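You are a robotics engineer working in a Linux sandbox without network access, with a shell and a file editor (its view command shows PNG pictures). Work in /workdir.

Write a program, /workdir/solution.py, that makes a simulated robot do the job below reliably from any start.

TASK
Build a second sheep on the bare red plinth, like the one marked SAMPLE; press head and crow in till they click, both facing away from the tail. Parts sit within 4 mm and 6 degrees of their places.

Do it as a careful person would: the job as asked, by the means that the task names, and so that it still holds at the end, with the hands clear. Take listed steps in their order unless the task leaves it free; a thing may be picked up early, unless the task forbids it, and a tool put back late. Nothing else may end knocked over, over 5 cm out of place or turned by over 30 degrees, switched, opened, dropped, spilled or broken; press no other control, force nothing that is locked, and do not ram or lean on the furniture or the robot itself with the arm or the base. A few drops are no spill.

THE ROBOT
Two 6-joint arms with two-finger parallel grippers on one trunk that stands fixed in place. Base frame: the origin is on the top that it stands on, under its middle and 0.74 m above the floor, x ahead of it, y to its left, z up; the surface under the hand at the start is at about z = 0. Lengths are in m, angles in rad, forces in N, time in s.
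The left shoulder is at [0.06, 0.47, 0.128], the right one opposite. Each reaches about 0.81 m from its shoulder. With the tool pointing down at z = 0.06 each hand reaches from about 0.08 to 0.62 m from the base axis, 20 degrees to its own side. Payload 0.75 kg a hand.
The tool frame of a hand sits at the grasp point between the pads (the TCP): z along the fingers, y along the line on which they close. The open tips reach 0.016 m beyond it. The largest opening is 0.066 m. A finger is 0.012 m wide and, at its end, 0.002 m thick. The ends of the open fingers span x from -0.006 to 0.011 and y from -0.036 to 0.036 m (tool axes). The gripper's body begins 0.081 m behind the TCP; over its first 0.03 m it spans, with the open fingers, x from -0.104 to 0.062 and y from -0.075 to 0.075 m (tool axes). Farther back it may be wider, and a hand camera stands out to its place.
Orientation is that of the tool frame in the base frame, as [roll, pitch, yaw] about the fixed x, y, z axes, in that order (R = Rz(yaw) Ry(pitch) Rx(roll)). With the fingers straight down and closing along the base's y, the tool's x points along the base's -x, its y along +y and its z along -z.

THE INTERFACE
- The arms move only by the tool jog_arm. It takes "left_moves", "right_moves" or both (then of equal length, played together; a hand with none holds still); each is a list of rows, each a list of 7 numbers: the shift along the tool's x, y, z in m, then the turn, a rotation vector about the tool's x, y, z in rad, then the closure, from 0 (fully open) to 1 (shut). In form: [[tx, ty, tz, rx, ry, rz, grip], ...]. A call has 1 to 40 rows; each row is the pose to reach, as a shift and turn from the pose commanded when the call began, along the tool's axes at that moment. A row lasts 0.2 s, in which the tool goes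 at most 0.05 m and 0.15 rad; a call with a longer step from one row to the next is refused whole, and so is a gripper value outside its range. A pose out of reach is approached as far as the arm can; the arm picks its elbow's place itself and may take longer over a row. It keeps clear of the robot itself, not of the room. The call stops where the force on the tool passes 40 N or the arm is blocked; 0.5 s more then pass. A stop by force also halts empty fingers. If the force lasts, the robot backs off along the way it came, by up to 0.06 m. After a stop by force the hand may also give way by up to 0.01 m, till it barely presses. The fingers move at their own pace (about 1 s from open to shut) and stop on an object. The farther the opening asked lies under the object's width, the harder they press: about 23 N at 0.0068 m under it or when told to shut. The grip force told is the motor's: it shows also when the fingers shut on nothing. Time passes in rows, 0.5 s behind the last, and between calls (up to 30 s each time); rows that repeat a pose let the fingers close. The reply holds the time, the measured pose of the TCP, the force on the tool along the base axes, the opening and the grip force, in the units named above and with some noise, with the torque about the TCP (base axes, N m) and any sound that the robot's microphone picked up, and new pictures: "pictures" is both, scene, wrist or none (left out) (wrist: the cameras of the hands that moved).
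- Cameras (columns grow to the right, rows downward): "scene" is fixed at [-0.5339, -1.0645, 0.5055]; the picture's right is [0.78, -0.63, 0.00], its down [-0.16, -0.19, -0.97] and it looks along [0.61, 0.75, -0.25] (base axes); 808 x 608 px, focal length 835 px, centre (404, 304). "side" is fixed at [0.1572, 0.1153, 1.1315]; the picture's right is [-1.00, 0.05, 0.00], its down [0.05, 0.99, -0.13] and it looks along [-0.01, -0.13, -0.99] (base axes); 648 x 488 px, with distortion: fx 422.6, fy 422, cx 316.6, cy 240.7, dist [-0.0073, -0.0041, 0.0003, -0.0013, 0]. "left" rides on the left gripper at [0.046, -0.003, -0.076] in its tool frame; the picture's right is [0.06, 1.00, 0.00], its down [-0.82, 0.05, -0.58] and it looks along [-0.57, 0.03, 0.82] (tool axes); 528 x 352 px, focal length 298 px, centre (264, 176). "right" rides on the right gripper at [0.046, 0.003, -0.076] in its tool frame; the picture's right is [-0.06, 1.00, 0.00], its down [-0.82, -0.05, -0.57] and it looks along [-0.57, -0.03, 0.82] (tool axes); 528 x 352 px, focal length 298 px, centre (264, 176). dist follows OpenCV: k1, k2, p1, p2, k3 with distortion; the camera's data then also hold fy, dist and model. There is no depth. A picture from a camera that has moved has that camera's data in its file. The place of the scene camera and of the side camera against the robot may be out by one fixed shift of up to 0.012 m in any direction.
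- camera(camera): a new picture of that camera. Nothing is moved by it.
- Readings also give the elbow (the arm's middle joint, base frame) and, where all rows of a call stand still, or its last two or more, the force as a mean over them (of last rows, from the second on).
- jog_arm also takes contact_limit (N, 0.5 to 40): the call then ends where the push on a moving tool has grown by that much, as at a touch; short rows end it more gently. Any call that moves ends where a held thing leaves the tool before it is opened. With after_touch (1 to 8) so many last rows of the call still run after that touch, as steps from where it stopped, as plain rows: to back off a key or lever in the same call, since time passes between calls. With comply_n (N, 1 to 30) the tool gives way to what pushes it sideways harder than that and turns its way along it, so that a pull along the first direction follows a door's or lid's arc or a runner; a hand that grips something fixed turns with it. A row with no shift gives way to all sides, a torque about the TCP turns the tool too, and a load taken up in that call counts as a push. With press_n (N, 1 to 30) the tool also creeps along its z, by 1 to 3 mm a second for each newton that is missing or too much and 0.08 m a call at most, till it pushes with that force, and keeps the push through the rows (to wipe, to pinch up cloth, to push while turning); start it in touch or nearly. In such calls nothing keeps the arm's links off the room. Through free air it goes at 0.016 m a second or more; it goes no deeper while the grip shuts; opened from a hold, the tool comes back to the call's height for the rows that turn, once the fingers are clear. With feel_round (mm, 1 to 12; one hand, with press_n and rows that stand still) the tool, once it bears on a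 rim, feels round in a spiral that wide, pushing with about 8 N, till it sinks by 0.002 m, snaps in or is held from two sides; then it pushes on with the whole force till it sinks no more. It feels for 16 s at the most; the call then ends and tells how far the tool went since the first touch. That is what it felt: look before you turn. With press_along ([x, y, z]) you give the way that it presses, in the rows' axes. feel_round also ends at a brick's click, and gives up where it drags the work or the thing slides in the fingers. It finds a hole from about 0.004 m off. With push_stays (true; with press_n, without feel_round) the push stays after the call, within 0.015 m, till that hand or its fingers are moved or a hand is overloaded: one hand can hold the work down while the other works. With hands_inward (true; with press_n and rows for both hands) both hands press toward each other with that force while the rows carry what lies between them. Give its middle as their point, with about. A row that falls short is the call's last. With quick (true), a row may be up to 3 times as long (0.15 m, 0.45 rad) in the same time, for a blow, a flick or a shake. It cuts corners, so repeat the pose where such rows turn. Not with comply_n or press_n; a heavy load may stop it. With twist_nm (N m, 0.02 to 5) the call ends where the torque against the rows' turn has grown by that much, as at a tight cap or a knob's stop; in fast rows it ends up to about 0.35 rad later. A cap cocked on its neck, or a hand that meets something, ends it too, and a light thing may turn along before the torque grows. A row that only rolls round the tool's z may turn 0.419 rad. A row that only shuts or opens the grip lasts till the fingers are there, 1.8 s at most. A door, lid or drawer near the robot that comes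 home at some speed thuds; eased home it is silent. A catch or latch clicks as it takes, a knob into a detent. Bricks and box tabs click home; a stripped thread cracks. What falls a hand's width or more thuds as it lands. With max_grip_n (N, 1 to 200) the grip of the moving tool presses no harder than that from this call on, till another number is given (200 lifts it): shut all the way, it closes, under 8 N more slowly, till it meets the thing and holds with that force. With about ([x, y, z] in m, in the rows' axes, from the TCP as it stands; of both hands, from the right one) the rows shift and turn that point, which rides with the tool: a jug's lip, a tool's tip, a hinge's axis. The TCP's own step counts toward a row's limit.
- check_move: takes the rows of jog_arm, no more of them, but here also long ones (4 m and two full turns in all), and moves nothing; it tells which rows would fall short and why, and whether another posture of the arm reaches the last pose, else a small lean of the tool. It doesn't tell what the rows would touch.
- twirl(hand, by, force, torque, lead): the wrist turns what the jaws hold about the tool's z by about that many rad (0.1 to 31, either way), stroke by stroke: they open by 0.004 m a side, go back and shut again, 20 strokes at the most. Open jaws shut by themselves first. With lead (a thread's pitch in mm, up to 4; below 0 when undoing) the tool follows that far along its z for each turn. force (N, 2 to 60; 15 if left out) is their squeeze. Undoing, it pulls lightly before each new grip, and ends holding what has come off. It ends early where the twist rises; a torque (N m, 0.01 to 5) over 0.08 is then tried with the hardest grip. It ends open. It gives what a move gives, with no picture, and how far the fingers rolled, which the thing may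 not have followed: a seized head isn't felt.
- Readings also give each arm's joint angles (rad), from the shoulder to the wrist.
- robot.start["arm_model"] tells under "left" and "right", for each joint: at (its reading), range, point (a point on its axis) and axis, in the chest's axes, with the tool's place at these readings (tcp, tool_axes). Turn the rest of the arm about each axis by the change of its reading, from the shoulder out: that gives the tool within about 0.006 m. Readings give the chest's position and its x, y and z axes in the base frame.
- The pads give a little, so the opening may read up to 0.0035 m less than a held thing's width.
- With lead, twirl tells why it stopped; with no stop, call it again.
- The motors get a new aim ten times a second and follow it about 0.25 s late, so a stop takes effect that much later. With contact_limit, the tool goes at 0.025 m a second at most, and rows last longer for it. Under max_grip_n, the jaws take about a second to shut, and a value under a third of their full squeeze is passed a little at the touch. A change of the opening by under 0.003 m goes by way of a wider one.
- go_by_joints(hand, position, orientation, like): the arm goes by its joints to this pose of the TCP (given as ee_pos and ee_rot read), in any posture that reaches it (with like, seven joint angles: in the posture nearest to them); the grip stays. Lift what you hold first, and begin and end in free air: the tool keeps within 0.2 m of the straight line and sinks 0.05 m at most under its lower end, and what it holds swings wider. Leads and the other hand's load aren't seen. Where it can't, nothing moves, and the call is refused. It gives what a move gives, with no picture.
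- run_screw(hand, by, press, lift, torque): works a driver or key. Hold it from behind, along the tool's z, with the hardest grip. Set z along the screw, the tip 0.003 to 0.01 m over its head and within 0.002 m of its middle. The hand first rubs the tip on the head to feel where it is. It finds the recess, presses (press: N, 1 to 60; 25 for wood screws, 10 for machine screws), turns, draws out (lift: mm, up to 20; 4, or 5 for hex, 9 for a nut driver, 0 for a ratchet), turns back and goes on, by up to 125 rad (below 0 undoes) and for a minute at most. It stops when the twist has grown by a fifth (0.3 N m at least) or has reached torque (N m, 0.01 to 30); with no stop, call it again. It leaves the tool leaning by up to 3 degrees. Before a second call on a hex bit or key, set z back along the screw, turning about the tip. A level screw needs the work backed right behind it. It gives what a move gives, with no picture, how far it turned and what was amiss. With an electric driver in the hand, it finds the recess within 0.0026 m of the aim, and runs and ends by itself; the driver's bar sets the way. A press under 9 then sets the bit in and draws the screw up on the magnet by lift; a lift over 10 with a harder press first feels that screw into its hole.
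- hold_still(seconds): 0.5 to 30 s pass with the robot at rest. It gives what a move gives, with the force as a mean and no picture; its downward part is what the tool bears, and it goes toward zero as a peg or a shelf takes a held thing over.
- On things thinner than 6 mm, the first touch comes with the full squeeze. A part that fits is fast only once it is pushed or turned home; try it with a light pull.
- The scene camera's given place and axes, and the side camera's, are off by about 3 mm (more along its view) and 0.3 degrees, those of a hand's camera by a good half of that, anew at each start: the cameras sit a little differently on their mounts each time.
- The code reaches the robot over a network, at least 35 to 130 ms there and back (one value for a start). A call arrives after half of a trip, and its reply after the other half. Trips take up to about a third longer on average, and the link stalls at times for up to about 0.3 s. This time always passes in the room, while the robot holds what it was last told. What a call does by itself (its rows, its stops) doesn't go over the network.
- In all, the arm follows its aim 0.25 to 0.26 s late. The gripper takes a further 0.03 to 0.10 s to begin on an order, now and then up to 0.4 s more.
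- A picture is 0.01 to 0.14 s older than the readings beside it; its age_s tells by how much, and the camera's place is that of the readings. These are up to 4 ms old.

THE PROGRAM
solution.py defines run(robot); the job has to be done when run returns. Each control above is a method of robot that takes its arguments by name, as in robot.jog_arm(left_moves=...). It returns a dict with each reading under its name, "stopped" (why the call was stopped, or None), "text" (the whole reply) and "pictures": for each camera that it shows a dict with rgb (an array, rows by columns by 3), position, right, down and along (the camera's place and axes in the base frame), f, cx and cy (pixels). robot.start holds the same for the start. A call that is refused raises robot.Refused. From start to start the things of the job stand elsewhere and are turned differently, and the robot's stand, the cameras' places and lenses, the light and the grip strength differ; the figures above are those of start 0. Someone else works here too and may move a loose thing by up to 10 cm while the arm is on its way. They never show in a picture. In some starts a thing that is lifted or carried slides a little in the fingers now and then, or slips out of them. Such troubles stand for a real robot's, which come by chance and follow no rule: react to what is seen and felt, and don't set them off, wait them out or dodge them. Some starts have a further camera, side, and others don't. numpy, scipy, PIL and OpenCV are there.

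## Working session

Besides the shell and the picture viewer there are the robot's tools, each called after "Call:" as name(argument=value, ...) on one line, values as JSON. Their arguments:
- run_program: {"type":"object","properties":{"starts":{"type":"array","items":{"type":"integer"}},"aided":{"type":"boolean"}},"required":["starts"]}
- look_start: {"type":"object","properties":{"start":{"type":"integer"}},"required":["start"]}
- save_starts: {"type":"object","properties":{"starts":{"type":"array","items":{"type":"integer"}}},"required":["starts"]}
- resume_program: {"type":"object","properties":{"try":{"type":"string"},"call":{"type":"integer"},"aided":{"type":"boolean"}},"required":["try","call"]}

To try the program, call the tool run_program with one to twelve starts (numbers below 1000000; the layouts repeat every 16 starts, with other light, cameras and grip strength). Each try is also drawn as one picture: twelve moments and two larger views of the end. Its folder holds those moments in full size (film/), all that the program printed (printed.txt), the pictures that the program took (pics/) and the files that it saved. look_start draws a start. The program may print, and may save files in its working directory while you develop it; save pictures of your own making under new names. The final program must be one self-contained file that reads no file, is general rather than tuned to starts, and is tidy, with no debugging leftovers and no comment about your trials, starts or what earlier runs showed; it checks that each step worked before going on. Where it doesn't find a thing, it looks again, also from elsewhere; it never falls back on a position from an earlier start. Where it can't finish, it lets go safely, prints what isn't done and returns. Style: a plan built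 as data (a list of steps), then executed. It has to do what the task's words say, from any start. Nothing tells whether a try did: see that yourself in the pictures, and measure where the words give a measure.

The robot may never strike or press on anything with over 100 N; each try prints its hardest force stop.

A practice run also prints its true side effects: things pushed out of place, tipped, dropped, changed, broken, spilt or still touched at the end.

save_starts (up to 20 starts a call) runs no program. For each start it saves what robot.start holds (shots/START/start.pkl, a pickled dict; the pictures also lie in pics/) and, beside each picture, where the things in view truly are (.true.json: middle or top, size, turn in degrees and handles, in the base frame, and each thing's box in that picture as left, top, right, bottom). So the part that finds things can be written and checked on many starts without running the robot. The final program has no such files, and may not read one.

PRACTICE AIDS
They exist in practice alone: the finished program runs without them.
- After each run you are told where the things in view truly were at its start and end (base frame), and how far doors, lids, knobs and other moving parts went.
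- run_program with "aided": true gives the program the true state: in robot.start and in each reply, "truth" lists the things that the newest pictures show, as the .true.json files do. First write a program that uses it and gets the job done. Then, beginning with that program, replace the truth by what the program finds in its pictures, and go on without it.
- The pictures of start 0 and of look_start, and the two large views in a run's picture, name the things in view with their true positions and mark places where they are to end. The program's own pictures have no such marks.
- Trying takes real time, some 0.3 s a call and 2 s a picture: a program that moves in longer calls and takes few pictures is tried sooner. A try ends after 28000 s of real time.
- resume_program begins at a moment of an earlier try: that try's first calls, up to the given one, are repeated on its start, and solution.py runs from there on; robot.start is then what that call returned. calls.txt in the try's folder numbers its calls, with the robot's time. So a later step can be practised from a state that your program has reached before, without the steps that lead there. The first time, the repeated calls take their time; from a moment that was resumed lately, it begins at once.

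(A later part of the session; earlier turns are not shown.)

```bash
cd /workdir && wc -l src/*.py ex/*.py && cat src/a_geometry.py src/b_shapes.py src/c_things.py
```

```text
  100 src/a_geometry.py
  101 src/b_shapes.py
   88 src/c_things.py
  290 src/d_vision.py
  194 src/e_arm.py
  206 src/f_world.py
   66 ex/base.py
   25 ex/cal0.py
    6 ex/cal1.py
   28 ex/cal2.py
   18 ex/cal3.py
   23 ex/dist0.py
   34 ex/e1.py
   48 ex/e2.py
   40 ex/e3.py
   26 ex/e4.py
   21 ex/fing.py
   60 ex/fit0.py
   18 ex/fr0.py
   20 ex/fr1.py
   14 ex/ld.py
   48 ex/lib.py
   14 ex/rec.py
   49 ex/sf.py
   65 ex/shp.py
   15 ex/t.py
    7 ex/t2.py
 1624 total
import functools
import itertools
from dataclasses import dataclass, field

import cv2
import numpy as np
from scipy.spatial import ConvexHull, cKDTree
from scipy.spatial.transform import Rotation

MM = 0.001
DEG = np.pi / 180
UP = np.array([0.0, 0.0, 1.0])


class Setback(Exception):
    """A step did not work; it may be tried again after a new look."""


# ---------------------------------------------------------------- geometry

def turn(vector):
    return Rotation.from_rotvec(vector).as_matrix()


def rotvec(R):
    return Rotation.from_matrix(R).as_rotvec()


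def rx(a):
    c, s = np.cos(a), np.sin(a)
    return np.array([[1, 0, 0], [0, c, -s], [0, s, c]])


def ry(a):
    c, s = np.cos(a), np.sin(a)
    return np.array([[c, 0, s], [0, 1, 0], [-s, 0, c]])


def rz(a):
    c, s = np.cos(a), np.sin(a)
    return np.array([[c, -s, 0], [s, c, 0], [0, 0, 1]])


def pose(R=np.eye(3), p=(0, 0, 0)):
    T = np.eye(4)
    T[:3, :3], T[:3, 3] = R, p
    return T


def shift(x=0.0, y=0.0, z=0.0):
    return pose(p=(x, y, z))


def inv(T):
    return pose(T[:3, :3].T, -T[:3, :3].T @ T[:3, 3])


def apply(T, points):
    return np.asarray(points) @ T[:3, :3].T + T[:3, 3]


def nudge(T, v):
    """T turned by v[:3] and shifted by v[3:], in its own axes."""
    return T @ pose(turn(v[:3]), v[3:])


def between(A, B):
    """The nudge that takes A to B."""
    D = inv(A) @ B
    return np.r_[rotvec(D[:3, :3]), D[:3, 3]]


def norm(v):
    return np.linalg.norm(v, axis=-1)


def unit(v):
    return v / norm(v)[..., None]


def angle(a, b):
    return np.arctan2(norm(np.cross(a, b)), np.dot(a, b))


def wrap(a):
    return (a + np.pi) % (2 * np.pi) - np.pi


def heading(T):
    return np.arctan2(T[1, 0], T[0, 0])


def upright(T, z=0.0):
    return pose(rz(heading(T)), (T[0, 3], T[1, 3], z))


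def sphere_points(n):
    k = np.arange(n) + 0.5
    z, a = 1 - 2 * k / n, k * np.pi * (3 - 5 ** 0.5)
    return np.c_[np.sqrt(1 - z * z) * np.cos(a), np.sqrt(1 - z * z) * np.sin(a), z]


# ------------------------------------------------------------------ shapes
# Every thing is a list of convex solids of one colour each; sizes are in mm.

class Solid:
    def __init__(self, colour, corners, axes=np.eye(3), centre=(0, 0, 0)):
        self.colour = colour
        self.points = (np.asarray(corners, float) @ axes.T + centre) * MM
        hull = ConvexHull(self.points)
        self.triangles = self.points[hull.simplices]
        self.normals = hull.equations[:, :3]
        self.planes = np.unique(hull.equations.round(7), axis=0)
        self.low, self.high = self.points.min(0), self.points.max(0)
        self.middle = (self.low + self.high) / 2
        self.radius = norm(self.points - self.middle).max()

    def distance(self, points):
        """Signed distance, a little short beyond edges and corners."""
        return (points @ self.planes[:, :3].T + self.planes[:, 3]).max(-1)

    def clearance(self, points, horizon):
        near = points[(np.abs(points - self.middle) < self.high - self.middle + horizon).all(1)]
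        return self.distance(near).min(initial=horizon)

    def hides(self, eye, points):
        """Which of the points lie in or behind this solid, seen from eye."""
        rays = points - eye
        hidden = norm(np.cross(rays, self.middle - eye)) < self.radius * norm(rays)
        if hidden.any():
            a = self.planes[:, :3] @ eye + self.planes[:, 3] + 0.1 * MM
            b = rays[hidden] @ self.planes[:, :3].T
            with np.errstate(divide="ignore", invalid="ignore"):
                t = -a / b
            hidden[hidden] = np.where(b < 0, t, 0).max(1) < np.where(b > 0, t, 1).min(1).clip(max=1)
        return hidden

    def moved(self, T):
        return Solid(self.colour, apply(T, self.points) / MM)


def ellipsoid(colour, centre, radii, axes=np.eye(3)):
    return Solid(colour, sphere_points(260 if max(radii) > 3 else 40) * radii, axes, centre)


def lathe(colour, profile, centre=(0, 0, 0), axes=np.eye(3)):
    a = np.arange(28) * np.pi / 14
    rings = [np.c_[r * np.cos(a), r * np.sin(a), np.full(28, z)] for r, z in profile]
    return Solid(colour, np.vstack(rings), axes, centre)


def box(colour, xs, ys, zs, centre=(0, 0, 0), axes=np.eye(3)):
    return Solid(colour, list(itertools.product(xs, ys, zs)), axes, centre)


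def hole(x, y, z, radius):
    return lathe("hole", [(radius, z - 0.05), (radius, z + 0.05)], (x, y, 0))


def pillow(colour, levels, squareness):
    """A stack of rounded rectangles, each given as half length, half width and height."""
    a = np.arange(40) * np.pi / 20
    ring = np.c_[np.cos(a), np.sin(a)]
    ring /= np.linalg.norm(ring, squareness, axis=1)[:, None]
    return Solid(colour, np.vstack([np.c_[ring * (x, y), np.full(40, z)] for x, y, z in levels]))


class Shape:
    def __init__(self, solids):
        self.solids = solids
        self.points = np.vstack([s.points for s in solids])
        self.low, self.high = self.points.min(0), self.points.max(0)
        self.middle = (self.low + self.high) / 2
        self.radius = norm(self.points - self.middle).max()

    def distance(self, points):
        return np.min([s.distance(points) for s in self.solids], axis=0)

    def clearance(self, points, horizon):
        near = points[(np.abs(points - self.middle) < self.high - self.middle + horizon).all(1)]
        return min(s.clearance(near, horizon) for s in self.solids) if len(near) else horizon

    @functools.cache
    def skin(self, spacing):
        """Even samples of the outer surface: points, normals and colours."""
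        rng = np.random.default_rng(0)
        found = []
        for solid in self.solids:
            corners = solid.triangles
            area = norm(np.cross(corners[:, 1] - corners[:, 0], corners[:, 2] - corners[:, 0])) / 2
            face = rng.choice(len(area), int(12 * area.sum() / spacing ** 2) + 8, p=area / area.sum())
            points = np.einsum("nk,nkj->nj", rng.dirichlet([1, 1, 1], len(face)), corners[face])
            tree, keep = cKDTree(points), np.ones(len(face), bool)
            for k, point in enumerate(points):
                if keep[k]:
                    keep[tree.query_ball_point(point, 0.75 * spacing)] = False
                    keep[k] = True
            points, normals = points[keep], solid.normals[face[keep]]
            outside = self.distance(points + 0.3 * MM * normals) > 0
            found.append((points[outside], normals[outside], np.full(outside.sum(), solid.colour, "U8")))
        return [np.concatenate(column) for column in zip(*found)]


# ------------------------------------------------------------------ things
# Head and crow have their origin where the peg begins; x is the way they face.

PLINTH_TOP, RACK_TOP, BODY_TOP, BELLY = 40, 28, 60, 86
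LEG_LENGTH, LEG_DEPTH, RACK_FLOOR, PEG_LENGTH = 80, 17, 8, 14
LEG_HOLES = [(31, 12.5), (31, -12.5), (-31, 12.5), (-31, -12.5)]
RACK_HOLES = [(26, 26), (26, -26), (-26, 26), (-26, -26)]
SOCKETS = {"head": 33, "crow": -24}

PEG = lathe("wood", [(2.8, -PEG_LENGTH), (4, 1.2 - PEG_LENGTH), (4, 0.5)])
HEAD = Shape([
    PEG,
    lathe("black", [(10.9, 0), (10.9, 22)]),
    ellipsoid("black", (12, 0, 28), (24.8, 12.8, 14), ry(17.5 * DEG)),
    *[ellipsoid("black", (-4, side * 18, 33), (5.4, 9.8, 2.4), rx(-side * 25.5 * DEG)) for side in (-1, 1)],
    ellipsoid("wool", (0, 0, 42), (11, 11, 6))])
CROW = Shape([
    PEG,
    lathe("brown", [(8, 0), (8, 4)]),
    lathe("brown", [(3, 1), (3, 24)]),
    ellipsoid("black", (-2, 0, 26), (22.9, 9, 11.5), ry(-21.7 * DEG)),
    ellipsoid("black", (16, 0, 39.8), (8.45, 8.45, 8.45)),
    lathe("yellow", [(3.3, 0), (0.1, 12)], (24, 0, 40), ry(90 * DEG)),
    box("black", (-14.7, 14.7), (-2.9, 2.9), (-4, 4), (-30.5, 0, 17.5), ry(-22.9 * DEG))])
LEG = Shape([lathe("black", [(4, 0), (4.9, 1), (4.9, LEG_LENGTH - 1), (4, LEG_LENGTH)])])
BODY = Shape([
    pillow("wool", [(52.6, 23.8, 0), (58.3, 26.9, 8), (60.8, 28.2, 19), (61.3, 28.5, 30),
                    (60.8, 28.2, 41), (58.3, 26.9, 52), (52.6, 23.8, BODY_TOP)], 3.42),
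    ellipsoid("wool", (-63.6, 0, 33.7), (9.3, 7.9, 13)),
    *[hole(x, 0, BODY_TOP, 4.9) for x in SOCKETS.values()]])
PLINTH = Shape([box("red", (-90, 90), (-55, 55), (0, PLINTH_TOP)),
                *[hole(x, y, PLINTH_TOP, 5) for x, y in LEG_HOLES]])
RACK = Shape([box("wood", (-45, 45), (-45, 45), (0, RACK_TOP))])
BLOCK = Shape([box("wood", (-70, 70), (-30, 30), (0, 24)), *[hole(x, 0, 24, 4) for x in (-45, 45)]])
LANTERN = Shape([lathe("black", [(82, 0), (82, 22)]), lathe("black", [(78, 150), (78, 163)]),
                 lathe("other", [(72, 22), (72, 150)]), lathe("other", [(74, 163), (74, 190), (20, 229)])])


def leg_seat(k):
    return shift(*np.r_[LEG_HOLES[k], PLINTH_TOP - LEG_DEPTH] * MM)


def socket(name):
    return shift(SOCKETS[name] * MM, 0, BODY_TOP * MM)


BODY_SEAT = shift(z=BELLY * MM)
SAMPLE = Shape([solid.moved(T) for shape, T in [
    (PLINTH, shift()), *[(LEG, leg_seat(k)) for k in range(4)], (BODY, BODY_SEAT),
    (HEAD, BODY_SEAT @ socket("head")), (CROW, BODY_SEAT @ socket("crow"))]
    for solid in shape.solids if solid.colour not in ("hole", "wood")])

# The robot's own fixed parts, in the base frame.
SHOULDERS = {"left": np.array([0.06, 0.47, 0.128]), "right": np.array([0.06, -0.47, 0.128])}
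TRUNK = Shape([
    lathe("other", [(45, 0), (45, 35), (30, 95)]),
    lathe("other", [(24, 0), (24, 560)], (0, 0, 70), ry(-20 * DEG)),
    *[lathe("other", profile, (x / MM, y / MM, 0)) for x, y, _ in SHOULDERS.values()
      for profile in ([(108, 0), (108, 15)], [(66, 0), (66, 85), (50, 160)])]])

# The bench's fittings, measured from the rack that is fixed to it.
WALLS = np.array([0.43, 0.325])
FITTINGS = Shape([
    Solid("other", [(x, y, z) for x, z in ((258, 0), (430, 0), (430, 270), (365, 270)) for y in (-885, -455)]),
    lathe("other", [(35, 0), (35, 128)], (40, -745, 0))])


@functools.cache
def fingers(gap):
    """The tapered fingers, in the tool's frame, at an opening in mm."""
    return Shape([Solid("black", [(x, side * (gap / 2 + y), z) for z, xs, ys in
                                  ((16.4, (-1.5, 8.5), (0, 1.8)), (-30, (-16.8, 17.8), (3.9, 21.8)))
                                  for x in xs for y in ys]) for side in (-1, 1)])


@functools.cache
def knuckles(gap):
    return Shape([Solid("black", [(x, side * (gap / 2 + y), z) for z, xs, ys in
                                  ((-30, (-18, 19), (2.5, 22)), (-47, (-26, 29), (3, 25)),
                                   (-58, (-28, 30), (3, 25)), (-85, (-20, 20), (3, 25)))
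                                  for x in xs for y in ys]) for side in (-1, 1)])


PALM = Shape([box("other", (-24, 24), (-79, 79), (-116, -77)), box("other", (-36, 36), (-42, 42), (-235, -77)),
              box("other", (20, 66), (-20, 20), (-120, -64)), box("other", (-116, -20), (-29, 29), (-150, -84))])
PAD = np.array([3.5, 0, 11]) * MM
```

```bash
cd /workdir && cat src/d_vision.py
```

```text
# ------------------------------------------------------------------ vision
# Colours are measured against the grey of the table: lightness, log(R/G), log(G/B).

COLOURS = {
    "black": ((-1, 0.5), (-0.4, 0.3), (-0.4, 0.35)),
    "hole": ((-1, 0.42), (-9, 9), (-9, 9)),
    "red": ((0.1, 9), (0.62, 9), (-0.5, 0.5)),
    "wood": ((0.33, 9), (0.1, 0.55), (0.24, 0.95)),
    "brown": ((0.13, 0.8), (0.25, 0.85), (0.1, 0.7)),
    "yellow": ((0.3, 9), (0.1, 0.7), (0.72, 9)),
    "wool": ((0.72, 9), (-0.02, 0.16), (0.05, 0.3)),
}
SOFTNESS = {"wool": (0.1, 0.02, 0.025)}


def likeness(colour, rgb):
    logs = np.log(np.maximum(rgb, 0) + 0.03)
    features = rgb.mean(-1), logs[..., 0] - logs[..., 1], logs[..., 1] - logs[..., 2]
    like = 1
    for value, (low, high), soft in zip(features, COLOURS[colour], SOFTNESS.get(colour, (0.07, 0.05, 0.05))):
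        like = like * np.clip(0.5 + np.minimum(value - low, high - value) / (4 * soft), 0, 1)
    return like


class View:
    """A picture, balanced on the table's grey, with the camera's pose T."""

    def __init__(self, picture, T, grey=None):
        self.T, self.f = T, picture["f"]
        self.centre = np.array([picture["cx"], picture["cy"]]) - 0.5
        raw = np.asarray(picture["rgb"], np.float32)[..., :3]
        self.size = np.array(raw.shape[1::-1])
        self.grey = self.table_grey(raw, grey)
        self.rgb = raw / self.grey
        self.smooth = cv2.GaussianBlur(self.rgb, (0, 0), 0.7)
        self.free = np.ones(raw.shape[:2], np.uint8)
        self.maps, self.doubt = {}, None

    @staticmethod
    def table_grey(raw, known):
        pixels = cv2.blur(raw, (3, 3))[::4, ::4].reshape(-1, 3) + 1
        light, tint = pixels.mean(1), np.diff(np.log(pixels))
        typical = np.zeros(2) if known is None else np.diff(np.log(known))
        bright = light > 0.45 * np.percentile(light, 90)
        for width in (0.25, 0.12, 0.06) if known is None else (0.06,):
            plain = bright & (np.abs(tint - typical).max(1) < width)
            if plain.sum() < 300:
                return np.full(3, 130, np.float32) if known is None else known
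            typical = np.median(tint[plain], axis=0)
        return np.median(pixels[plain], axis=0).astype(np.float32)

    def project(self, points):
        """Pixels of points given in the camera's frame."""
        return points[..., :2] / np.maximum(points[..., 2:], 0.002) * self.f + self.centre

    def pixels(self, points):
        return self.project(apply(inv(self.T), points))

    def ray(self, pixel):
        return unit(np.r_[(pixel - self.centre) / self.f, 1]) @ self.T[:3, :3].T

    def read(self, image, pixels):
        """Nearest values of a one-channel image; 0 outside the picture."""
        inside = ((pixels > 0) & (pixels < self.size - 1)).all(-1)
        u = np.rint(pixels * inside[..., None]).astype(np.intp)
        return image[u[..., 1], u[..., 0]] * inside

    def paint(self, image, solid, T, value):
        """Fill in the outline of a solid whose pose in the camera's frame is T."""
        points = apply(T, solid.points)
        if points[:, 2].min() > 0.002:
            outline = cv2.convexHull(self.project(points).clip(-4000, 4000).astype(np.float32))
            cv2.fillConvexPoly(image, np.rint(outline * 8).astype(np.int32), value, shift=3)

    def like(self, colour):
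        if colour not in self.maps:
            self.maps[colour] = likeness(colour, self.smooth).astype(np.float32)
        return self.maps[colour]


@dataclass
class Edges:
    """Contour samples: model points, outward normals and places in the picture, colours."""
    points: np.ndarray
    normals: np.ndarray
    pixels: np.ndarray
    colours: np.ndarray


def contour(shape, T, view, others=()):
    """The visible colour borders of a shape whose pose in the camera's frame is T."""
    found = []
    for solid in shape.solids:
        seen = apply(T, solid.points)
        if seen[:, 2].min() < 0.01:
            continue
        uv = view.project(seen)
        ring = cv2.convexHull(uv.astype(np.float32), returnPoints=False)[:, 0]
        sides = uv[np.roll(ring, -1)] - uv[ring]
        ends = np.r_[0, norm(sides).cumsum()]
        n = int(np.clip(ends[-1] / 3.5, 6, 220))
        along = (np.arange(n) + 0.5) / n * ends[-1]
        k = np.searchsorted(ends, along) - 1
        t = ((along - ends[k]) / (ends[k + 1] - ends[k]))[:, None]
        points = solid.points[ring[k]] * (1 - t) + solid.points[np.roll(ring, -1)[k]] * t
        found.append((points, unit(sides[k, ::-1] * [1, -1]), np.full(n, solid.colour, "U8")))
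    if not found:
        return Edges(np.zeros((0, 3)), np.zeros((0, 2)), np.zeros((0, 2)), np.zeros(0, "U8"))
    points, normals, colours = (np.concatenate(c) for c in zip(*found))
    seen = apply(T, points)
    pixels = view.project(seen)
    keep = np.ones(len(points), bool)
    for step in (-2, 3):
        keep &= view.read(view.free, pixels + step * normals) > 0
    beyond = np.c_[(pixels + 2 * normals - view.centre) / view.f, np.ones(len(points))] * 3
    for owner, place in [(shape, T), *others]:
        back = inv(place)
        for solid in owner.solids:
            if solid.colour != "hole":
                keep[keep] = ~solid.hides(back[:3, 3], apply(back, seen[keep]))
                same = keep & ((colours == solid.colour) | (colours == "hole") & (solid.colour == "black"))
                keep[same] = ~solid.hides(back[:3, 3], apply(back, beyond[same]))
    return Edges(points[keep], normals[keep], pixels[keep], colours[keep])


def find_edges(view, edges, reach):
    """For each sample the offset of the matching edge along its normal, and its strength."""
    steps = np.arange(-reach - 2.5, reach + 2.6, 0.5)
    grid = (edges.pixels[:, None] + steps[:, None] * edges.normals[:, None]).astype(np.float32)
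    line = cv2.remap(view.smooth, grid, None, cv2.INTER_LINEAR, borderMode=cv2.BORDER_REPLICATE)
    inside, outside, slope = line[:, :-8], line[:, 8:], line[:, 5:-3] - line[:, 3:-5]
    sharp, fits = norm(slope) / 3 ** 0.5, np.zeros(inside.shape[:2])
    for colour in set(edges.colours):
        k = edges.colours == colour
        fits[k] = likeness(colour, inside[k])
        if colour in ("black", "hole"):
            sharp[k] = slope[k].mean(-1).clip(0)
        else:
            fits[k] *= 1 - (0.5 if colour == "wool" else 0.8) * likeness(colour, outside[k])
    steps = steps[4:-4]
    strength = (fits * sharp / (0.3 + np.minimum(inside.mean(-1), outside.mean(-1))))[:, 1:-1]
    strength *= (sharp[:, 1:-1] >= sharp[:, :-2]) & (sharp[:, 1:-1] > sharp[:, 2:])
    strength *= view.read(view.free, grid[:, 5:-5])
    best = (np.sqrt(strength) * np.exp(-0.5 * (steps[1:-1] / reach) ** 2)).argmax(1)
    rows = np.arange(len(best))
    a, b, c = (sharp[rows, best + i] for i in range(3))
    offset = steps[best + 1] + 0.25 * ((c - a) / np.maximum(2 * b - a - c, 1e-6)).clip(-1, 1)
    return offset, np.clip(strength[rows, best] / 0.06 - 0.3, 0, 1)


def edge_equations(shape, T, view, reach, others=()):
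    """Normal equations for a nudge of T; also the samples' colours and how well each fits."""
    edges = contour(shape, T, view, others)
    if len(edges.points) < 4:
        return np.zeros((6, 6)), np.zeros(6), edges.colours, np.zeros(len(edges.colours))
    offset, weight = find_edges(view, edges, reach)
    seen = apply(T, edges.points)
    push = np.c_[edges.normals, -(edges.normals * seen[:, :2]).sum(1) / seen[:, 2]] * view.f / seen[:, 2:]
    push = push @ T[:3, :3]
    J = np.c_[np.cross(edges.points, push), push]
    matches = weight * (np.abs(offset) < 1.3)
    weight = weight / (1 + (offset / (0.25 * reach)) ** 2) / (0.6 + 0.25 * reach) ** 2
    return J.T @ (J * weight[:, None]), J.T @ (weight * offset), edges.colours, matches


def spread(degrees, millimetres):
    """A 6 x 6 covariance of a nudge."""
    return np.diag(np.r_[np.ones(3) * degrees * DEG, np.ones(3) * millimetres * MM] ** 2)


def carry(T):
    """Takes a nudge of A to the equal nudge of A @ T."""
    R, p = T[:3, :3].T, T[:3, 3]
    return np.block([[R, np.zeros((3, 3))], [-R @ np.cross(np.eye(3), p), R]])


def level_spread(T, degrees, millimetres):
    """The covariance of a nudge of T, given along the base's axes."""
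    A = carry(pose(T[:3, :3]))
    return A @ spread(np.array(degrees), np.array(millimetres)) @ A.T


@dataclass
class Sighting:
    """A thing's pose in the frame of one view's camera, and what the edges there say of it."""
    view: View
    T: np.ndarray
    H: np.ndarray
    g: np.ndarray
    colours: np.ndarray
    matches: np.ndarray


@dataclass
class Fit:
    T: np.ndarray
    covariance: np.ndarray
    sightings: list

    def matched(self, colour=None):
        return sum(s.matches[(s.colours == colour) | (colour is None)].sum() for s in self.sightings)

    def share(self, colour=None):
        samples = sum(((s.colours == colour) | (colour is None)).sum() for s in self.sightings)
        return self.matched(colour) / (samples + 6)

    @property
    def support(self):
        return self.share()


def fit_pose(shape, T, views, doubt, reaches=(10, 6, 4, 3, 2, 2), others=(), first=None):
    """Refine the pose T of a shape on its edges in some views; doubt is T's covariance."""
    start, T = T, T if first is None else first
    own, prior = [np.zeros(6) for _ in views], np.linalg.inv(doubt)
    for reach in reaches:
        H, g = prior.copy(), prior @ between(T, start)
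        sightings, gains = [], []
        for view, extra in zip(views, own):
            back = inv(view.T)
            seen = nudge(back @ T, extra)
            s = Sighting(view, seen, *edge_equations(shape, seen, view, reach, [(o, back @ P) for o, P in others]))
            A = carry(back @ T)
            K = np.linalg.inv(s.H + np.linalg.inv(A @ view.doubt @ A.T))
            pull = s.g + s.H @ extra
            H, g = H + s.H - s.H @ K @ s.H, g + pull - s.H @ K @ pull
            sightings.append(s)
            gains.append((K, pull))
        step = np.linalg.solve(H, g)
        own = [K @ (pull - s.H @ step) for s, (K, pull) in zip(sightings, gains)]
        T = nudge(T, step)
    for s, extra in zip(sightings, own):
        seen = nudge(inv(s.view.T) @ T, extra)
        s.T, s.g = seen, s.g - s.H @ between(s.T, seen)
    return Fit(T, np.linalg.inv(H), sightings)


def colour_scores(skin, Rs, ps, views, maps):
    """For many poses: the picture area whose colour they explain, less the area they get wrong."""
    points, normals, kinds = skin
    total = np.zeros(len(Rs))
    for view, layers in zip(views, maps):
        R = (view.T[:3, :3].T @ Rs).transpose(0, 2, 1).astype(np.float32)
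        seen = points @ R + ((ps - view.T[:3, 3]) @ view.T[:3, :3]).astype(np.float32)[:, None]
        depth = seen[..., 2].clip(0.03)
        area = (-np.einsum("nmk,nmk->nm", normals @ R, seen)).clip(0) / depth ** 3
        u, v = ((seen[..., k] / depth * view.f + view.centre[k] + 0.5).clip(0, view.size[k] - 1).astype(np.intp)
                for k in (0, 1))
        total += (area * layers[kinds, v, u]).sum(1)
    return total


def propose(shape, colour, views, masks, orientations, allowed, tumbling, count, rng):
    """Distinct poses on the table at which the shape's colours lie on those in the views."""
    points, normals, colours = shape.skin(shape.radius / 8)
    keep = np.isin(colours, list(COLOURS))
    names, kinds = np.unique(colours[keep], return_inverse=True)
    skin = points[keep].astype(np.float32), normals[keep].astype(np.float32), kinds
    maps = [np.array([(2 * view.like(name) - 1) * mask for name in names]) for view, mask in zip(views, masks)]
    view = views[-1]
    rows, columns = np.nonzero((view.like(colour) > 0.6) * masks[-1])
    if len(rows) < 60:
        return []
    picks = rng.integers(len(rows), size=len(orientations))
    rays = np.c_[(np.c_[columns, rows][picks] - view.centre) / view.f, np.ones(len(picks))] @ view.T[:3, :3].T
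    anchors = np.einsum("nij,nj->ni", orientations, rng.choice(points[colours == colour], len(picks)))
    lifts = -(orientations[:, 2] @ shape.points[::5].T).min(1) if tumbling else np.zeros(len(picks))
    reach = (lifts + anchors[:, 2] - view.T[2, 3]) / rays[:, 2].clip(max=-0.05)
    ps = view.T[:3, 3] + reach[:, None] * rays - anchors
    Rs, ps = orientations[allowed(ps)], ps[allowed(ps)]
    turning, shifting = ((1, 1, 1), (1, 1, 0.7)) if tumbling else ((0, 0, 1), (1, 1, 0))
    for kept, size in ((4 * count, 1), (3 * count, 0.7), (2 * count, 0.45), (2 * count, 0.3), (count, 0)):
        if not len(Rs):
            return []
        scores = np.concatenate([colour_scores(skin, Rs[k:k + 1000], ps[k:k + 1000], views, maps)
                                 for k in range(0, len(Rs), 1000)])
        middles, best = ps + Rs @ shape.middle, []
        while len(best) < kept and scores.max() > 0:
            k = scores.argmax()
            best.append(k)
            alike = (norm(middles - middles[k]) < 0.4 * shape.radius) & ((Rs * Rs[k]).sum((1, 2)) > 2.7)
            scores[alike] = 0
        if size == 0 or not best:
            return [pose(Rs[k], ps[k]) for k in best]
        jitter = rng.normal(size=(len(best) * 50, 6)) * size
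        jitter[::50] = 0
        Rs = turn(jitter[:, :3] * turning * 0.2) @ Rs[best].repeat(50, 0)
        ps = middles[best].repeat(50, 0) + jitter[:, 3:] * shifting * 0.1 * shape.radius - Rs @ shape.middle
```

```bash
cd /workdir && cat src/e_arm.py src/f_world.py
```

```text
# -------------------------------------------------------------------- arms

UPPER_ARM, FOREARM, HAND, CRANK = 0.3059, 0.3, 0.1997, 0.1959
JOINT_LOW = np.array([-2.9, -0.9, 0.3, -2.85, 0.3, -2.95])
JOINT_HIGH = np.array([2.9, 1.17, 2.75, 2.85, 2.13, 2.95])
DOWN = np.diag([-1.0, 1.0, -1.0])
WIDE = 66


def skeleton(hand, q):
    """Elbow, wrist and tool pose at the joint angles q."""
    elbow = SHOULDERS[hand] + (rz(q[0]) @ ry(q[1] + CRANK))[:, 2] * UPPER_ARM
    R = rz(q[0]) @ ry(q[1] + q[2])
    wrist = elbow + R[:, 2] * FOREARM
    R = R @ rz(q[3]) @ ry(q[4]) @ rz(q[5])
    return elbow, wrist, pose(R, wrist + R[:, 2] * HAND)


def joints_for(hand, T):
    """Joint angles for a tool pose; the elbow's is out of range where the pose is out of reach."""
    w = T[:3, 3] - HAND * T[:3, 2] - SHOULDERS[hand]
    bend = np.arccos(np.clip((w @ w - UPPER_ARM ** 2 - FOREARM ** 2) / (2 * UPPER_ARM * FOREARM), -1, 1))
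    lean = np.arctan2(np.hypot(*w[:2]), w[2]) - np.arctan2(FOREARM * np.sin(bend), UPPER_ARM + FOREARM * np.cos(bend))
    waist = np.arctan2(w[1], w[0])
    M = (rz(waist) @ ry(lean + bend)).T @ T[:3, :3]
    return np.array([waist, lean - CRANK, bend + CRANK, np.arctan2(M[1, 2], M[0, 2]),
                     np.arccos(np.clip(M[2, 2], -1, 1)), np.arctan2(M[2, 1], -M[2, 0])])


def joint_room(q):
    return np.minimum(q - JOINT_LOW, JOINT_HIGH - q).min()


def shoulder_load(q):
    """The torque of the arm's weight on the shoulder, in N m."""
    fore = q[1] + q[2]
    lean = np.cos(fore) * np.cos(q[3]) * np.sin(q[4]) + np.sin(fore) * np.cos(q[4])
    return 5.76 * np.sin(q[1] + CRANK) + 3.62 * np.sin(fore) + 0.69 * lean


def trailing(q, way):
    """How far each joint rests from its command after turning one way or the other."""
    return DEG * np.where(way > 0, [-0.18, 0, -0.05, -0.25, -0.33, -0.2],
                          [0.18, 0.4 + 0.27 * shoulder_load(q), 1.1, 0.22, 0.17, 0.28])


class Arm:
    """One arm. Poses are true ones: the readings put right by the calibration in errors."""

    def __init__(self, robot, hand):
        self.robot, self.hand = robot, hand
        self.errors = np.zeros(7)
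        self.read(robot.start)
        self.command, self.aim, self.way, self.trim = self.q, self.q, np.zeros(6), np.zeros((2, 6))
        self.synced, self.grip = False, 0.0
        picture = robot.start["pictures"][hand]
        camera = pose(np.column_stack([picture[k] for k in ("right", "down", "along")]), picture["position"])
        self.mount = inv(self.reading) @ pose(turn(rotvec(camera[:3, :3])), camera[:3, 3])
        self.nominal_mount, self.mount_support = self.mount, 0.3
        self.grey, self.load = None, None

    def read(self, reply):
        self.reply = reply
        R = Rotation.from_euler("xyz", reply[self.hand + "_ee_rot"]).as_matrix()
        self.reading = pose(R, reply[self.hand + "_ee_pos"])
        self.q = joints_for(self.hand, self.reading)
        self.gap = reply[self.hand + "_finger_gap"] / MM
        self.force = np.array(reply[self.hand + "_contact_force"])

    def tool_at(self, q, errors=None):
        return skeleton(self.hand, q + self.offsets(q, errors))[2]

    def offsets(self, q, errors=None):
        errors = self.errors if errors is None else errors
        return errors[:6] + np.array([0, errors[6] * (shoulder_load(q) - 6), 0, 0, 0, 0])

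    @property
    def tool(self):
        return self.tool_at(self.q)

    def joints(self, T):
        q = joints_for(self.hand, T)
        return q - self.offsets(q)

    def sync(self):
        """Make the commanded pose a known one; the arm must be in free air."""
        self.aim, self.way = self.q, np.zeros(6)
        self.command = self.q - (trailing(self.q, np.ones(6)) + trailing(self.q, -np.ones(6))) / 2
        T = skeleton(self.hand, self.command)[2]
        self.read(self.robot.go_by_joints(
            hand=self.hand, position=T[:3, 3].tolist(), like=list(self.reply[self.hand + "_joint angles"]),
            orientation=Rotation.from_matrix(T[:3, :3]).as_euler("xyz").tolist()))
        self.synced = True

    def send(self, commands, **options):
        """Play joint commands as rows."""
        for first in range(0, len(commands), 40):
            batch, origin = commands[first:first + 40], skeleton(self.hand, self.command)[2]
            steps = [between(origin, skeleton(self.hand, q)[2]) for q in batch]
            rows = [[*v[3:].tolist(), *v[:3].tolist(), self.grip] for v in steps]
            self.read(self.robot.jog_arm(**{self.hand + "_moves": rows}, pictures="none", **options))
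            if self.reply["stopped"]:
                self.command, self.aim, self.way, self.synced = self.q, self.q, np.zeros(6), False
                raise Setback(f"the {self.hand} arm was stopped: {self.reply['stopped']}")
            self.command = batch[-1]

    def follow(self, route, pace=0.04):
        """Take the joints through the route, commanding each ahead by as much as it trails."""
        commands, aim, way = [self.command], self.aim, self.way
        for goal in route:
            step = goal - aim
            turning = (np.sign(step) != way) & ((np.abs(step) > 0.08 * DEG) | (way == 0))
            way = np.where(turning, np.where(step > 0, 1, -1), way)
            ahead = np.where(way > 0, *self.trim)
            if turning[:3].any() and pace < 0.03:
                commands += self.in_rows(commands[-1], aim - trailing(aim, way) - ahead, 0.04)
            aim = np.where(step * way > 0, goal, aim)
            commands += self.in_rows(commands[-1], aim - trailing(aim, way) - ahead, pace)
        self.send(commands[1:])
        self.aim, self.way = aim, way

    def in_rows(self, a, b, pace):
        for n in itertools.count(1):
            marks = np.linspace(a, b, n + 1)
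            poses = [skeleton(self.hand, q)[2] for q in marks]
            steps = np.array([between(A, B) for A, B in zip(poses, poses[1:])])
            if norm(steps[:, 3:]).max() < pace and norm(steps[:, :3]).max() < 0.14 and np.abs(b - a).max() < 0.25 * n:
                return list(marks[1:])

    def line(self, A, B, spacing=0.01):
        """Joint angles along the straight way from pose A to pose B."""
        v = between(A, B)
        n = int(max(norm(v[3:]) / spacing, norm(v[:3]) / 0.08)) + 1
        return [self.joints(nudge(A, v * k / n)) for k in range(1, n + 1)]

    @property
    def target(self):
        return self.tool_at(self.aim)

    def slide(self, T, pace=0.012):
        self.follow(self.line(self.target, T), pace)

    def arrive(self, T, back, point=PAD, within=0.5 * MM, tries=6):
        """Reach T from the direction back, so that a point on the tool is on that line.

        Joints stick on small steps, so every one of them gets a run-up.
        """
        goal = self.joints(T)
        lead = self.joints(shift(*back * 0.008) @ T) - goal
        lead = np.where(lead < 0, -1, 1) * np.maximum(np.abs(lead), 0.6 * DEG)
        for attempt in range(tries):
            self.follow([goal + lead * share for share in (1, 0.65, 0.35, 0.15, 0.05, 0)], 0.025)
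            miss = apply(self.tool, point) - apply(T, point)
            slack = 1 + 0.2 * attempt
            if norm(np.cross(miss, back)) < within * slack and abs(miss @ back) < 2 * within * slack:
                break
            error = (self.q - goal).clip(-0.6 * DEG, 0.6 * DEG)
            self.trim += np.array([lead < 0, lead > 0]) * error / (1.3 + 0.5 * attempt)
        return miss

    def open(self, gap=WIDE):
        self.set_grip(1 - gap / WIDE)

    def set_grip(self, grip, **options):
        self.grip = float(np.clip(grip, 0, 1))
        self.send([self.command], **options)

    def snap(self):
        view = View(self.robot.camera(camera=self.hand)["pictures"][self.hand], self.tool @ self.mount, self.grey)
        view.arm, view.q, view.gap = self, self.q, round(self.gap, 1)
        return view

    def mask(self, view, solids, border):
        view.free[:] = 1
        for solid in solids:
            view.paint(view.free, solid, inv(self.mount), 0)
        view.free = cv2.erode(view.free, np.ones((border, border), np.uint8))

    def mask_fingers(self, view):
        self.mask(view, fingers(view.gap).solids + knuckles(view.gap).solids, 5)

    def fit_mount(self, view):
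        """Find where the camera sits from the outline of the fingers."""
        self.mask(view, knuckles(view.gap).solids, 31)
        still, view.T, view.doubt = view.T, np.eye(4), spread(0.001, 0.01)
        fits = [fit_pose(fingers(view.gap), inv(self.nominal_mount), [view], spread(0.17, 1.7),
                         (8, 6, 4, 3, 2, 2), first=inv(shift(x * MM, y * MM) @ self.nominal_mount))
                for x in (0, -2.5, 2.5) for y in (0, -2.5, 2.5)]
        best = max(fits, key=lambda fit: fit.support)
        if best.support > self.mount_support:
            self.mount, self.mount_support = inv(best.T), best.support
        view.T = still


# ------------------------------------------------------------- calibration

CAMERA_DOUBT = spread(0.15, np.array([0.6, 0.6, 1.2]))


class Calibration:
    """A Kalman filter for the joints' reading errors and the places of upright landmarks."""

    def __init__(self, arms, landmarks):
        self.slots = {arm: np.arange(7) + 7 * k for k, arm in enumerate(arms)}
        self.slots.update({thing: np.arange(3) + 7 * len(arms) + 3 * k for k, thing in enumerate(landmarks)})
        sigmas = [0.5, 0.8, 0.8, 2.5, 2.5, 2.5, 0.05] * len(arms)
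        self.P = np.diag(np.r_[np.array(sigmas) * DEG, np.ones(3 * len(landmarks))] ** 2)
        self.x, self.placed = np.zeros(len(self.P)), set()

    def camera(self, view, x):
        return view.arm.tool_at(view.q, x[self.slots[view.arm]]) @ view.arm.mount

    def slopes(self, function, x, slots):
        J, base = np.zeros((6, len(x))), function(x)
        for k in slots:
            J[:, k] = between(base, function(x + 1e-5 * np.eye(len(x))[k])) / 1e-5
        return J

    def refresh(self, view):
        """Give a view the best present pose of its camera, and that pose's covariance."""
        J = self.slopes(lambda x: self.camera(view, x), self.x, self.slots[view.arm])
        view.T, view.doubt = self.camera(view, self.x), CAMERA_DOUBT + J @ self.P @ J.T

    def learn(self, thing, sighting):
        view, mine = sighting.view, self.slots[thing]
        A = carry(sighting.T)
        K = np.linalg.inv(sighting.H + np.linalg.inv(A @ CAMERA_DOUBT @ A.T))
        H, g = sighting.H - sighting.H @ K @ sighting.H, sighting.g - sighting.H @ K @ sighting.g
        best = np.linalg.solve(H + 1e-2 * np.eye(6), g)

        def expected(x):
            return inv(self.camera(view, x)) @ pose(rz(x[mine[2]]), (*x[mine[:2]], 0))

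        for moved in [False] * (thing in self.placed) + [True]:
            start, P = self.x.copy(), self.P.copy()
            if moved:
                T = view.T @ sighting.T
                start[mine], P[mine], P[:, mine] = (*T[:2, 3], heading(T)), 0, 0
                P[mine, mine] = 1
            x, prior = start, np.linalg.inv(P)
            for _ in range(3):
                J = self.slopes(expected, x, [*mine, *self.slots[view.arm]])
                miss = best - between(sighting.T, expected(x))
                x = x + np.linalg.solve(prior + J.T @ H @ J, prior @ (start - x) + J.T @ H @ miss)
            miss = best - between(sighting.T, expected(x))
            if miss @ H @ miss + (x - start) @ prior @ (x - start) < 20:
                self.x, self.P = x, np.linalg.inv(prior + J.T @ H @ J)
                self.placed.add(thing)
                view.arm.errors = x[self.slots[view.arm]]
                self.refresh(view)
                return


# ------------------------------------------------------------------- world

@dataclass(eq=False)
class Thing:
    """T is in the base frame, or in that of the thing or arm that it is on."""
    name: str
    shape: Shape
    colour: str
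    mark: str
    rests: tuple = ()
    T: np.ndarray = None
    on: object = None

    @property
    def pose(self):
        if self.on is None:
            return self.T
        return (self.on.tool if isinstance(self.on, Arm) else self.on.pose) @ self.T

    def put(self, T, on=None):
        self.on = on
        self.T = T if on is None else inv(on.tool if isinstance(on, Arm) else on.pose) @ T

    def rides(self, other):
        return self is other or self.on is other or isinstance(self.on, Thing) and self.on.rides(other)

    @property
    def cloud(self):
        return apply(self.pose, self.shape.skin(np.clip(self.shape.radius / 16, 0.003, 0.012))[0])


def lying(up):
    """An orientation in which the given axis of a thing points up."""
    up = unit(np.array(up, float))
    return turn(unit(np.cross(up, UP)) * angle(up, UP))


HEAD_RESTS = tuple(lying((-0.382, side * 0.839, 0.388)) for side in (-1, 1))
CROW_RESTS = tuple(lying((0.125, side * 0.991, 0.035)) for side in (-1, 1))


class World:
    """What is known of the things on the bench."""

    def __init__(self, arms):
        self.rack = Thing("rack", RACK, "wood", "black")
        self.block = Thing("block", BLOCK, "wood", "hole")
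        self.sample = Thing("sample", SAMPLE, "red", "black")
        self.plinth = Thing("plinth", PLINTH, "red", "hole")
        self.body = Thing("body", BODY, "wool", "hole")
        self.lantern = Thing("lantern", LANTERN, "black", "black")
        self.head = Thing("head", HEAD, "black", "black", HEAD_RESTS)
        self.crow = Thing("crow", CROW, "black", "black", CROW_RESTS)
        self.legs = [Thing("leg", LEG, "black", "black", T=shift(x * MM, y * MM, RACK_FLOOR * MM), on=self.rack)
                     for x, y in RACK_HOLES]
        self.trunk = Thing("trunk", TRUNK, "other", "other", T=shift())
        self.fittings = Thing("fittings", FITTINGS, "other", "other")
        self.loose = [self.rack, self.sample, self.plinth, self.block, self.body, self.lantern, self.head, self.crow]
        self.calibration = Calibration(arms, [self.rack, self.sample, self.plinth, self.block])
        self.corner, self.rng = np.array([0.65, 0.55]), np.random.default_rng(0)

    @property
    def things(self):
        def known(thing):
            return thing.T is not None and (not isinstance(thing.on, Thing) or known(thing.on))
        return [thing for thing in [*self.loose, *self.legs, self.trunk, self.fittings] if known(thing)]

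    def whole(self, thing):
        """The shape of a thing with all that sits on it."""
        def solids(part, T):
            own = [solid.moved(T) for solid in part.shape.solids] if part is not thing else list(part.shape.solids)
            return own + [s for p in self.loose + self.legs if p.on is part for s in solids(p, T @ p.T)]
        found = solids(thing, shift())
        return thing.shape if len(found) == len(thing.shape.solids) else Shape(found)

    def others(self, thing, view):
        """The things that may hide a thing in a view."""
        return [(other.shape, other.pose) for other in self.things if not other.rides(thing)
                and not (isinstance(other.on, Arm) and other.on is not view.arm)]

    def on_bench(self, places):
        return ((places[:, :2] > (0.03, -0.45)) & (places[:, :2] < self.corner + 0.03)).all(1)

    def convincing(self, thing, fit, samples=25):
        return fit.support > 0.45 and fit.matched() > samples and fit.share(thing.mark) > 0.35

    def accept(self, thing, fit):
        for sighting in fit.sightings:
            if thing in self.calibration.slots and sighting.matches.sum() > 40:
                self.calibration.learn(thing, sighting)
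        last = fit.sightings[-1]
        thing.put(last.view.T @ last.T, thing.on)
        if thing is self.rack:
            self.fittings.T = shift(*thing.T[:2, 3])
            self.corner = thing.T[:2, 3] + WALLS

    def refit(self, thing, views, turn_by=4, shift_by=8, reaches=(12, 8, 5, 3, 2, 2), T=None):
        """Fit a thing near where it is thought to be; it may have turned and slid on its support."""
        T = thing.pose if T is None else T
        for view in views:
            self.calibration.refresh(view)
        if thing.rests or thing.on is not None:
            doubt = level_spread(T, (turn_by / 2, turn_by / 2, turn_by), (shift_by, shift_by, shift_by / 2))
        else:
            T, doubt = upright(T), level_spread(T, (0.02, 0.02, turn_by), (shift_by, shift_by, 0.1))
        return fit_pose(self.whole(thing), T, views, doubt, reaches, self.others(thing, views[-1]))

    def search(self, thing, views, near=None, radius=0.05):
        """The best fit of a thing anywhere in the views, or near a place; None if none convinces."""
        masks = []
        for view in views:
            self.calibration.refresh(view)
            taken = np.zeros_like(view.free)
            for shape, T in self.others(thing, view):
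                for solid in shape.solids:
                    if solid.colour in (thing.colour, "other"):
                        view.paint(taken, solid, inv(view.T) @ T, 1)
            masks.append(view.free * (1 - cv2.dilate(taken, np.ones((5, 5), np.uint8))))
            masks[-1][[0, -1]], masks[-1][:, [0, -1]] = 0, 0
        count = 6000 if thing.rests else 1500
        orientations = turn(self.rng.uniform(-np.pi, np.pi, (count, 1)) * UP)
        if thing.rests:
            tumbles = Rotation.random(count // 2, random_state=self.rng).as_matrix()
            orientations = orientations @ np.concatenate([self.rng.choice(thing.rests, count // 2), tumbles])

        def allowed(places):
            return self.on_bench(places) & (True if near is None else norm(places[:, :2] - near[:2]) < radius)

        guesses = propose(self.whole(thing), thing.colour, views, masks, orientations, allowed,
                          bool(thing.rests), 6 if thing.rests else 3, self.rng)
        fits = [self.refit(thing, views, 24 if thing.rests else 10, 10, (10, 8, 6, 4, 3, 2, 2), T) for T in guesses]
        fits = [fit for fit in fits if self.convincing(thing, fit, 25 if thing.rests else 50)]
        return max(fits, key=lambda fit: fit.support * fit.matched() ** 0.5, default=None)

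    def notice(self, view):
        """Take in a wide view: look for what is missing and learn from the landmarks."""
        for thing in self.loose:
            if thing.T is None:
                fit = self.search(thing, [view])
            elif thing in self.calibration.slots and thing.on is None:
                fit = self.refit(thing, [view])
            else:
                continue
            if fit and self.convincing(thing, fit):
                self.accept(thing, fit)
```

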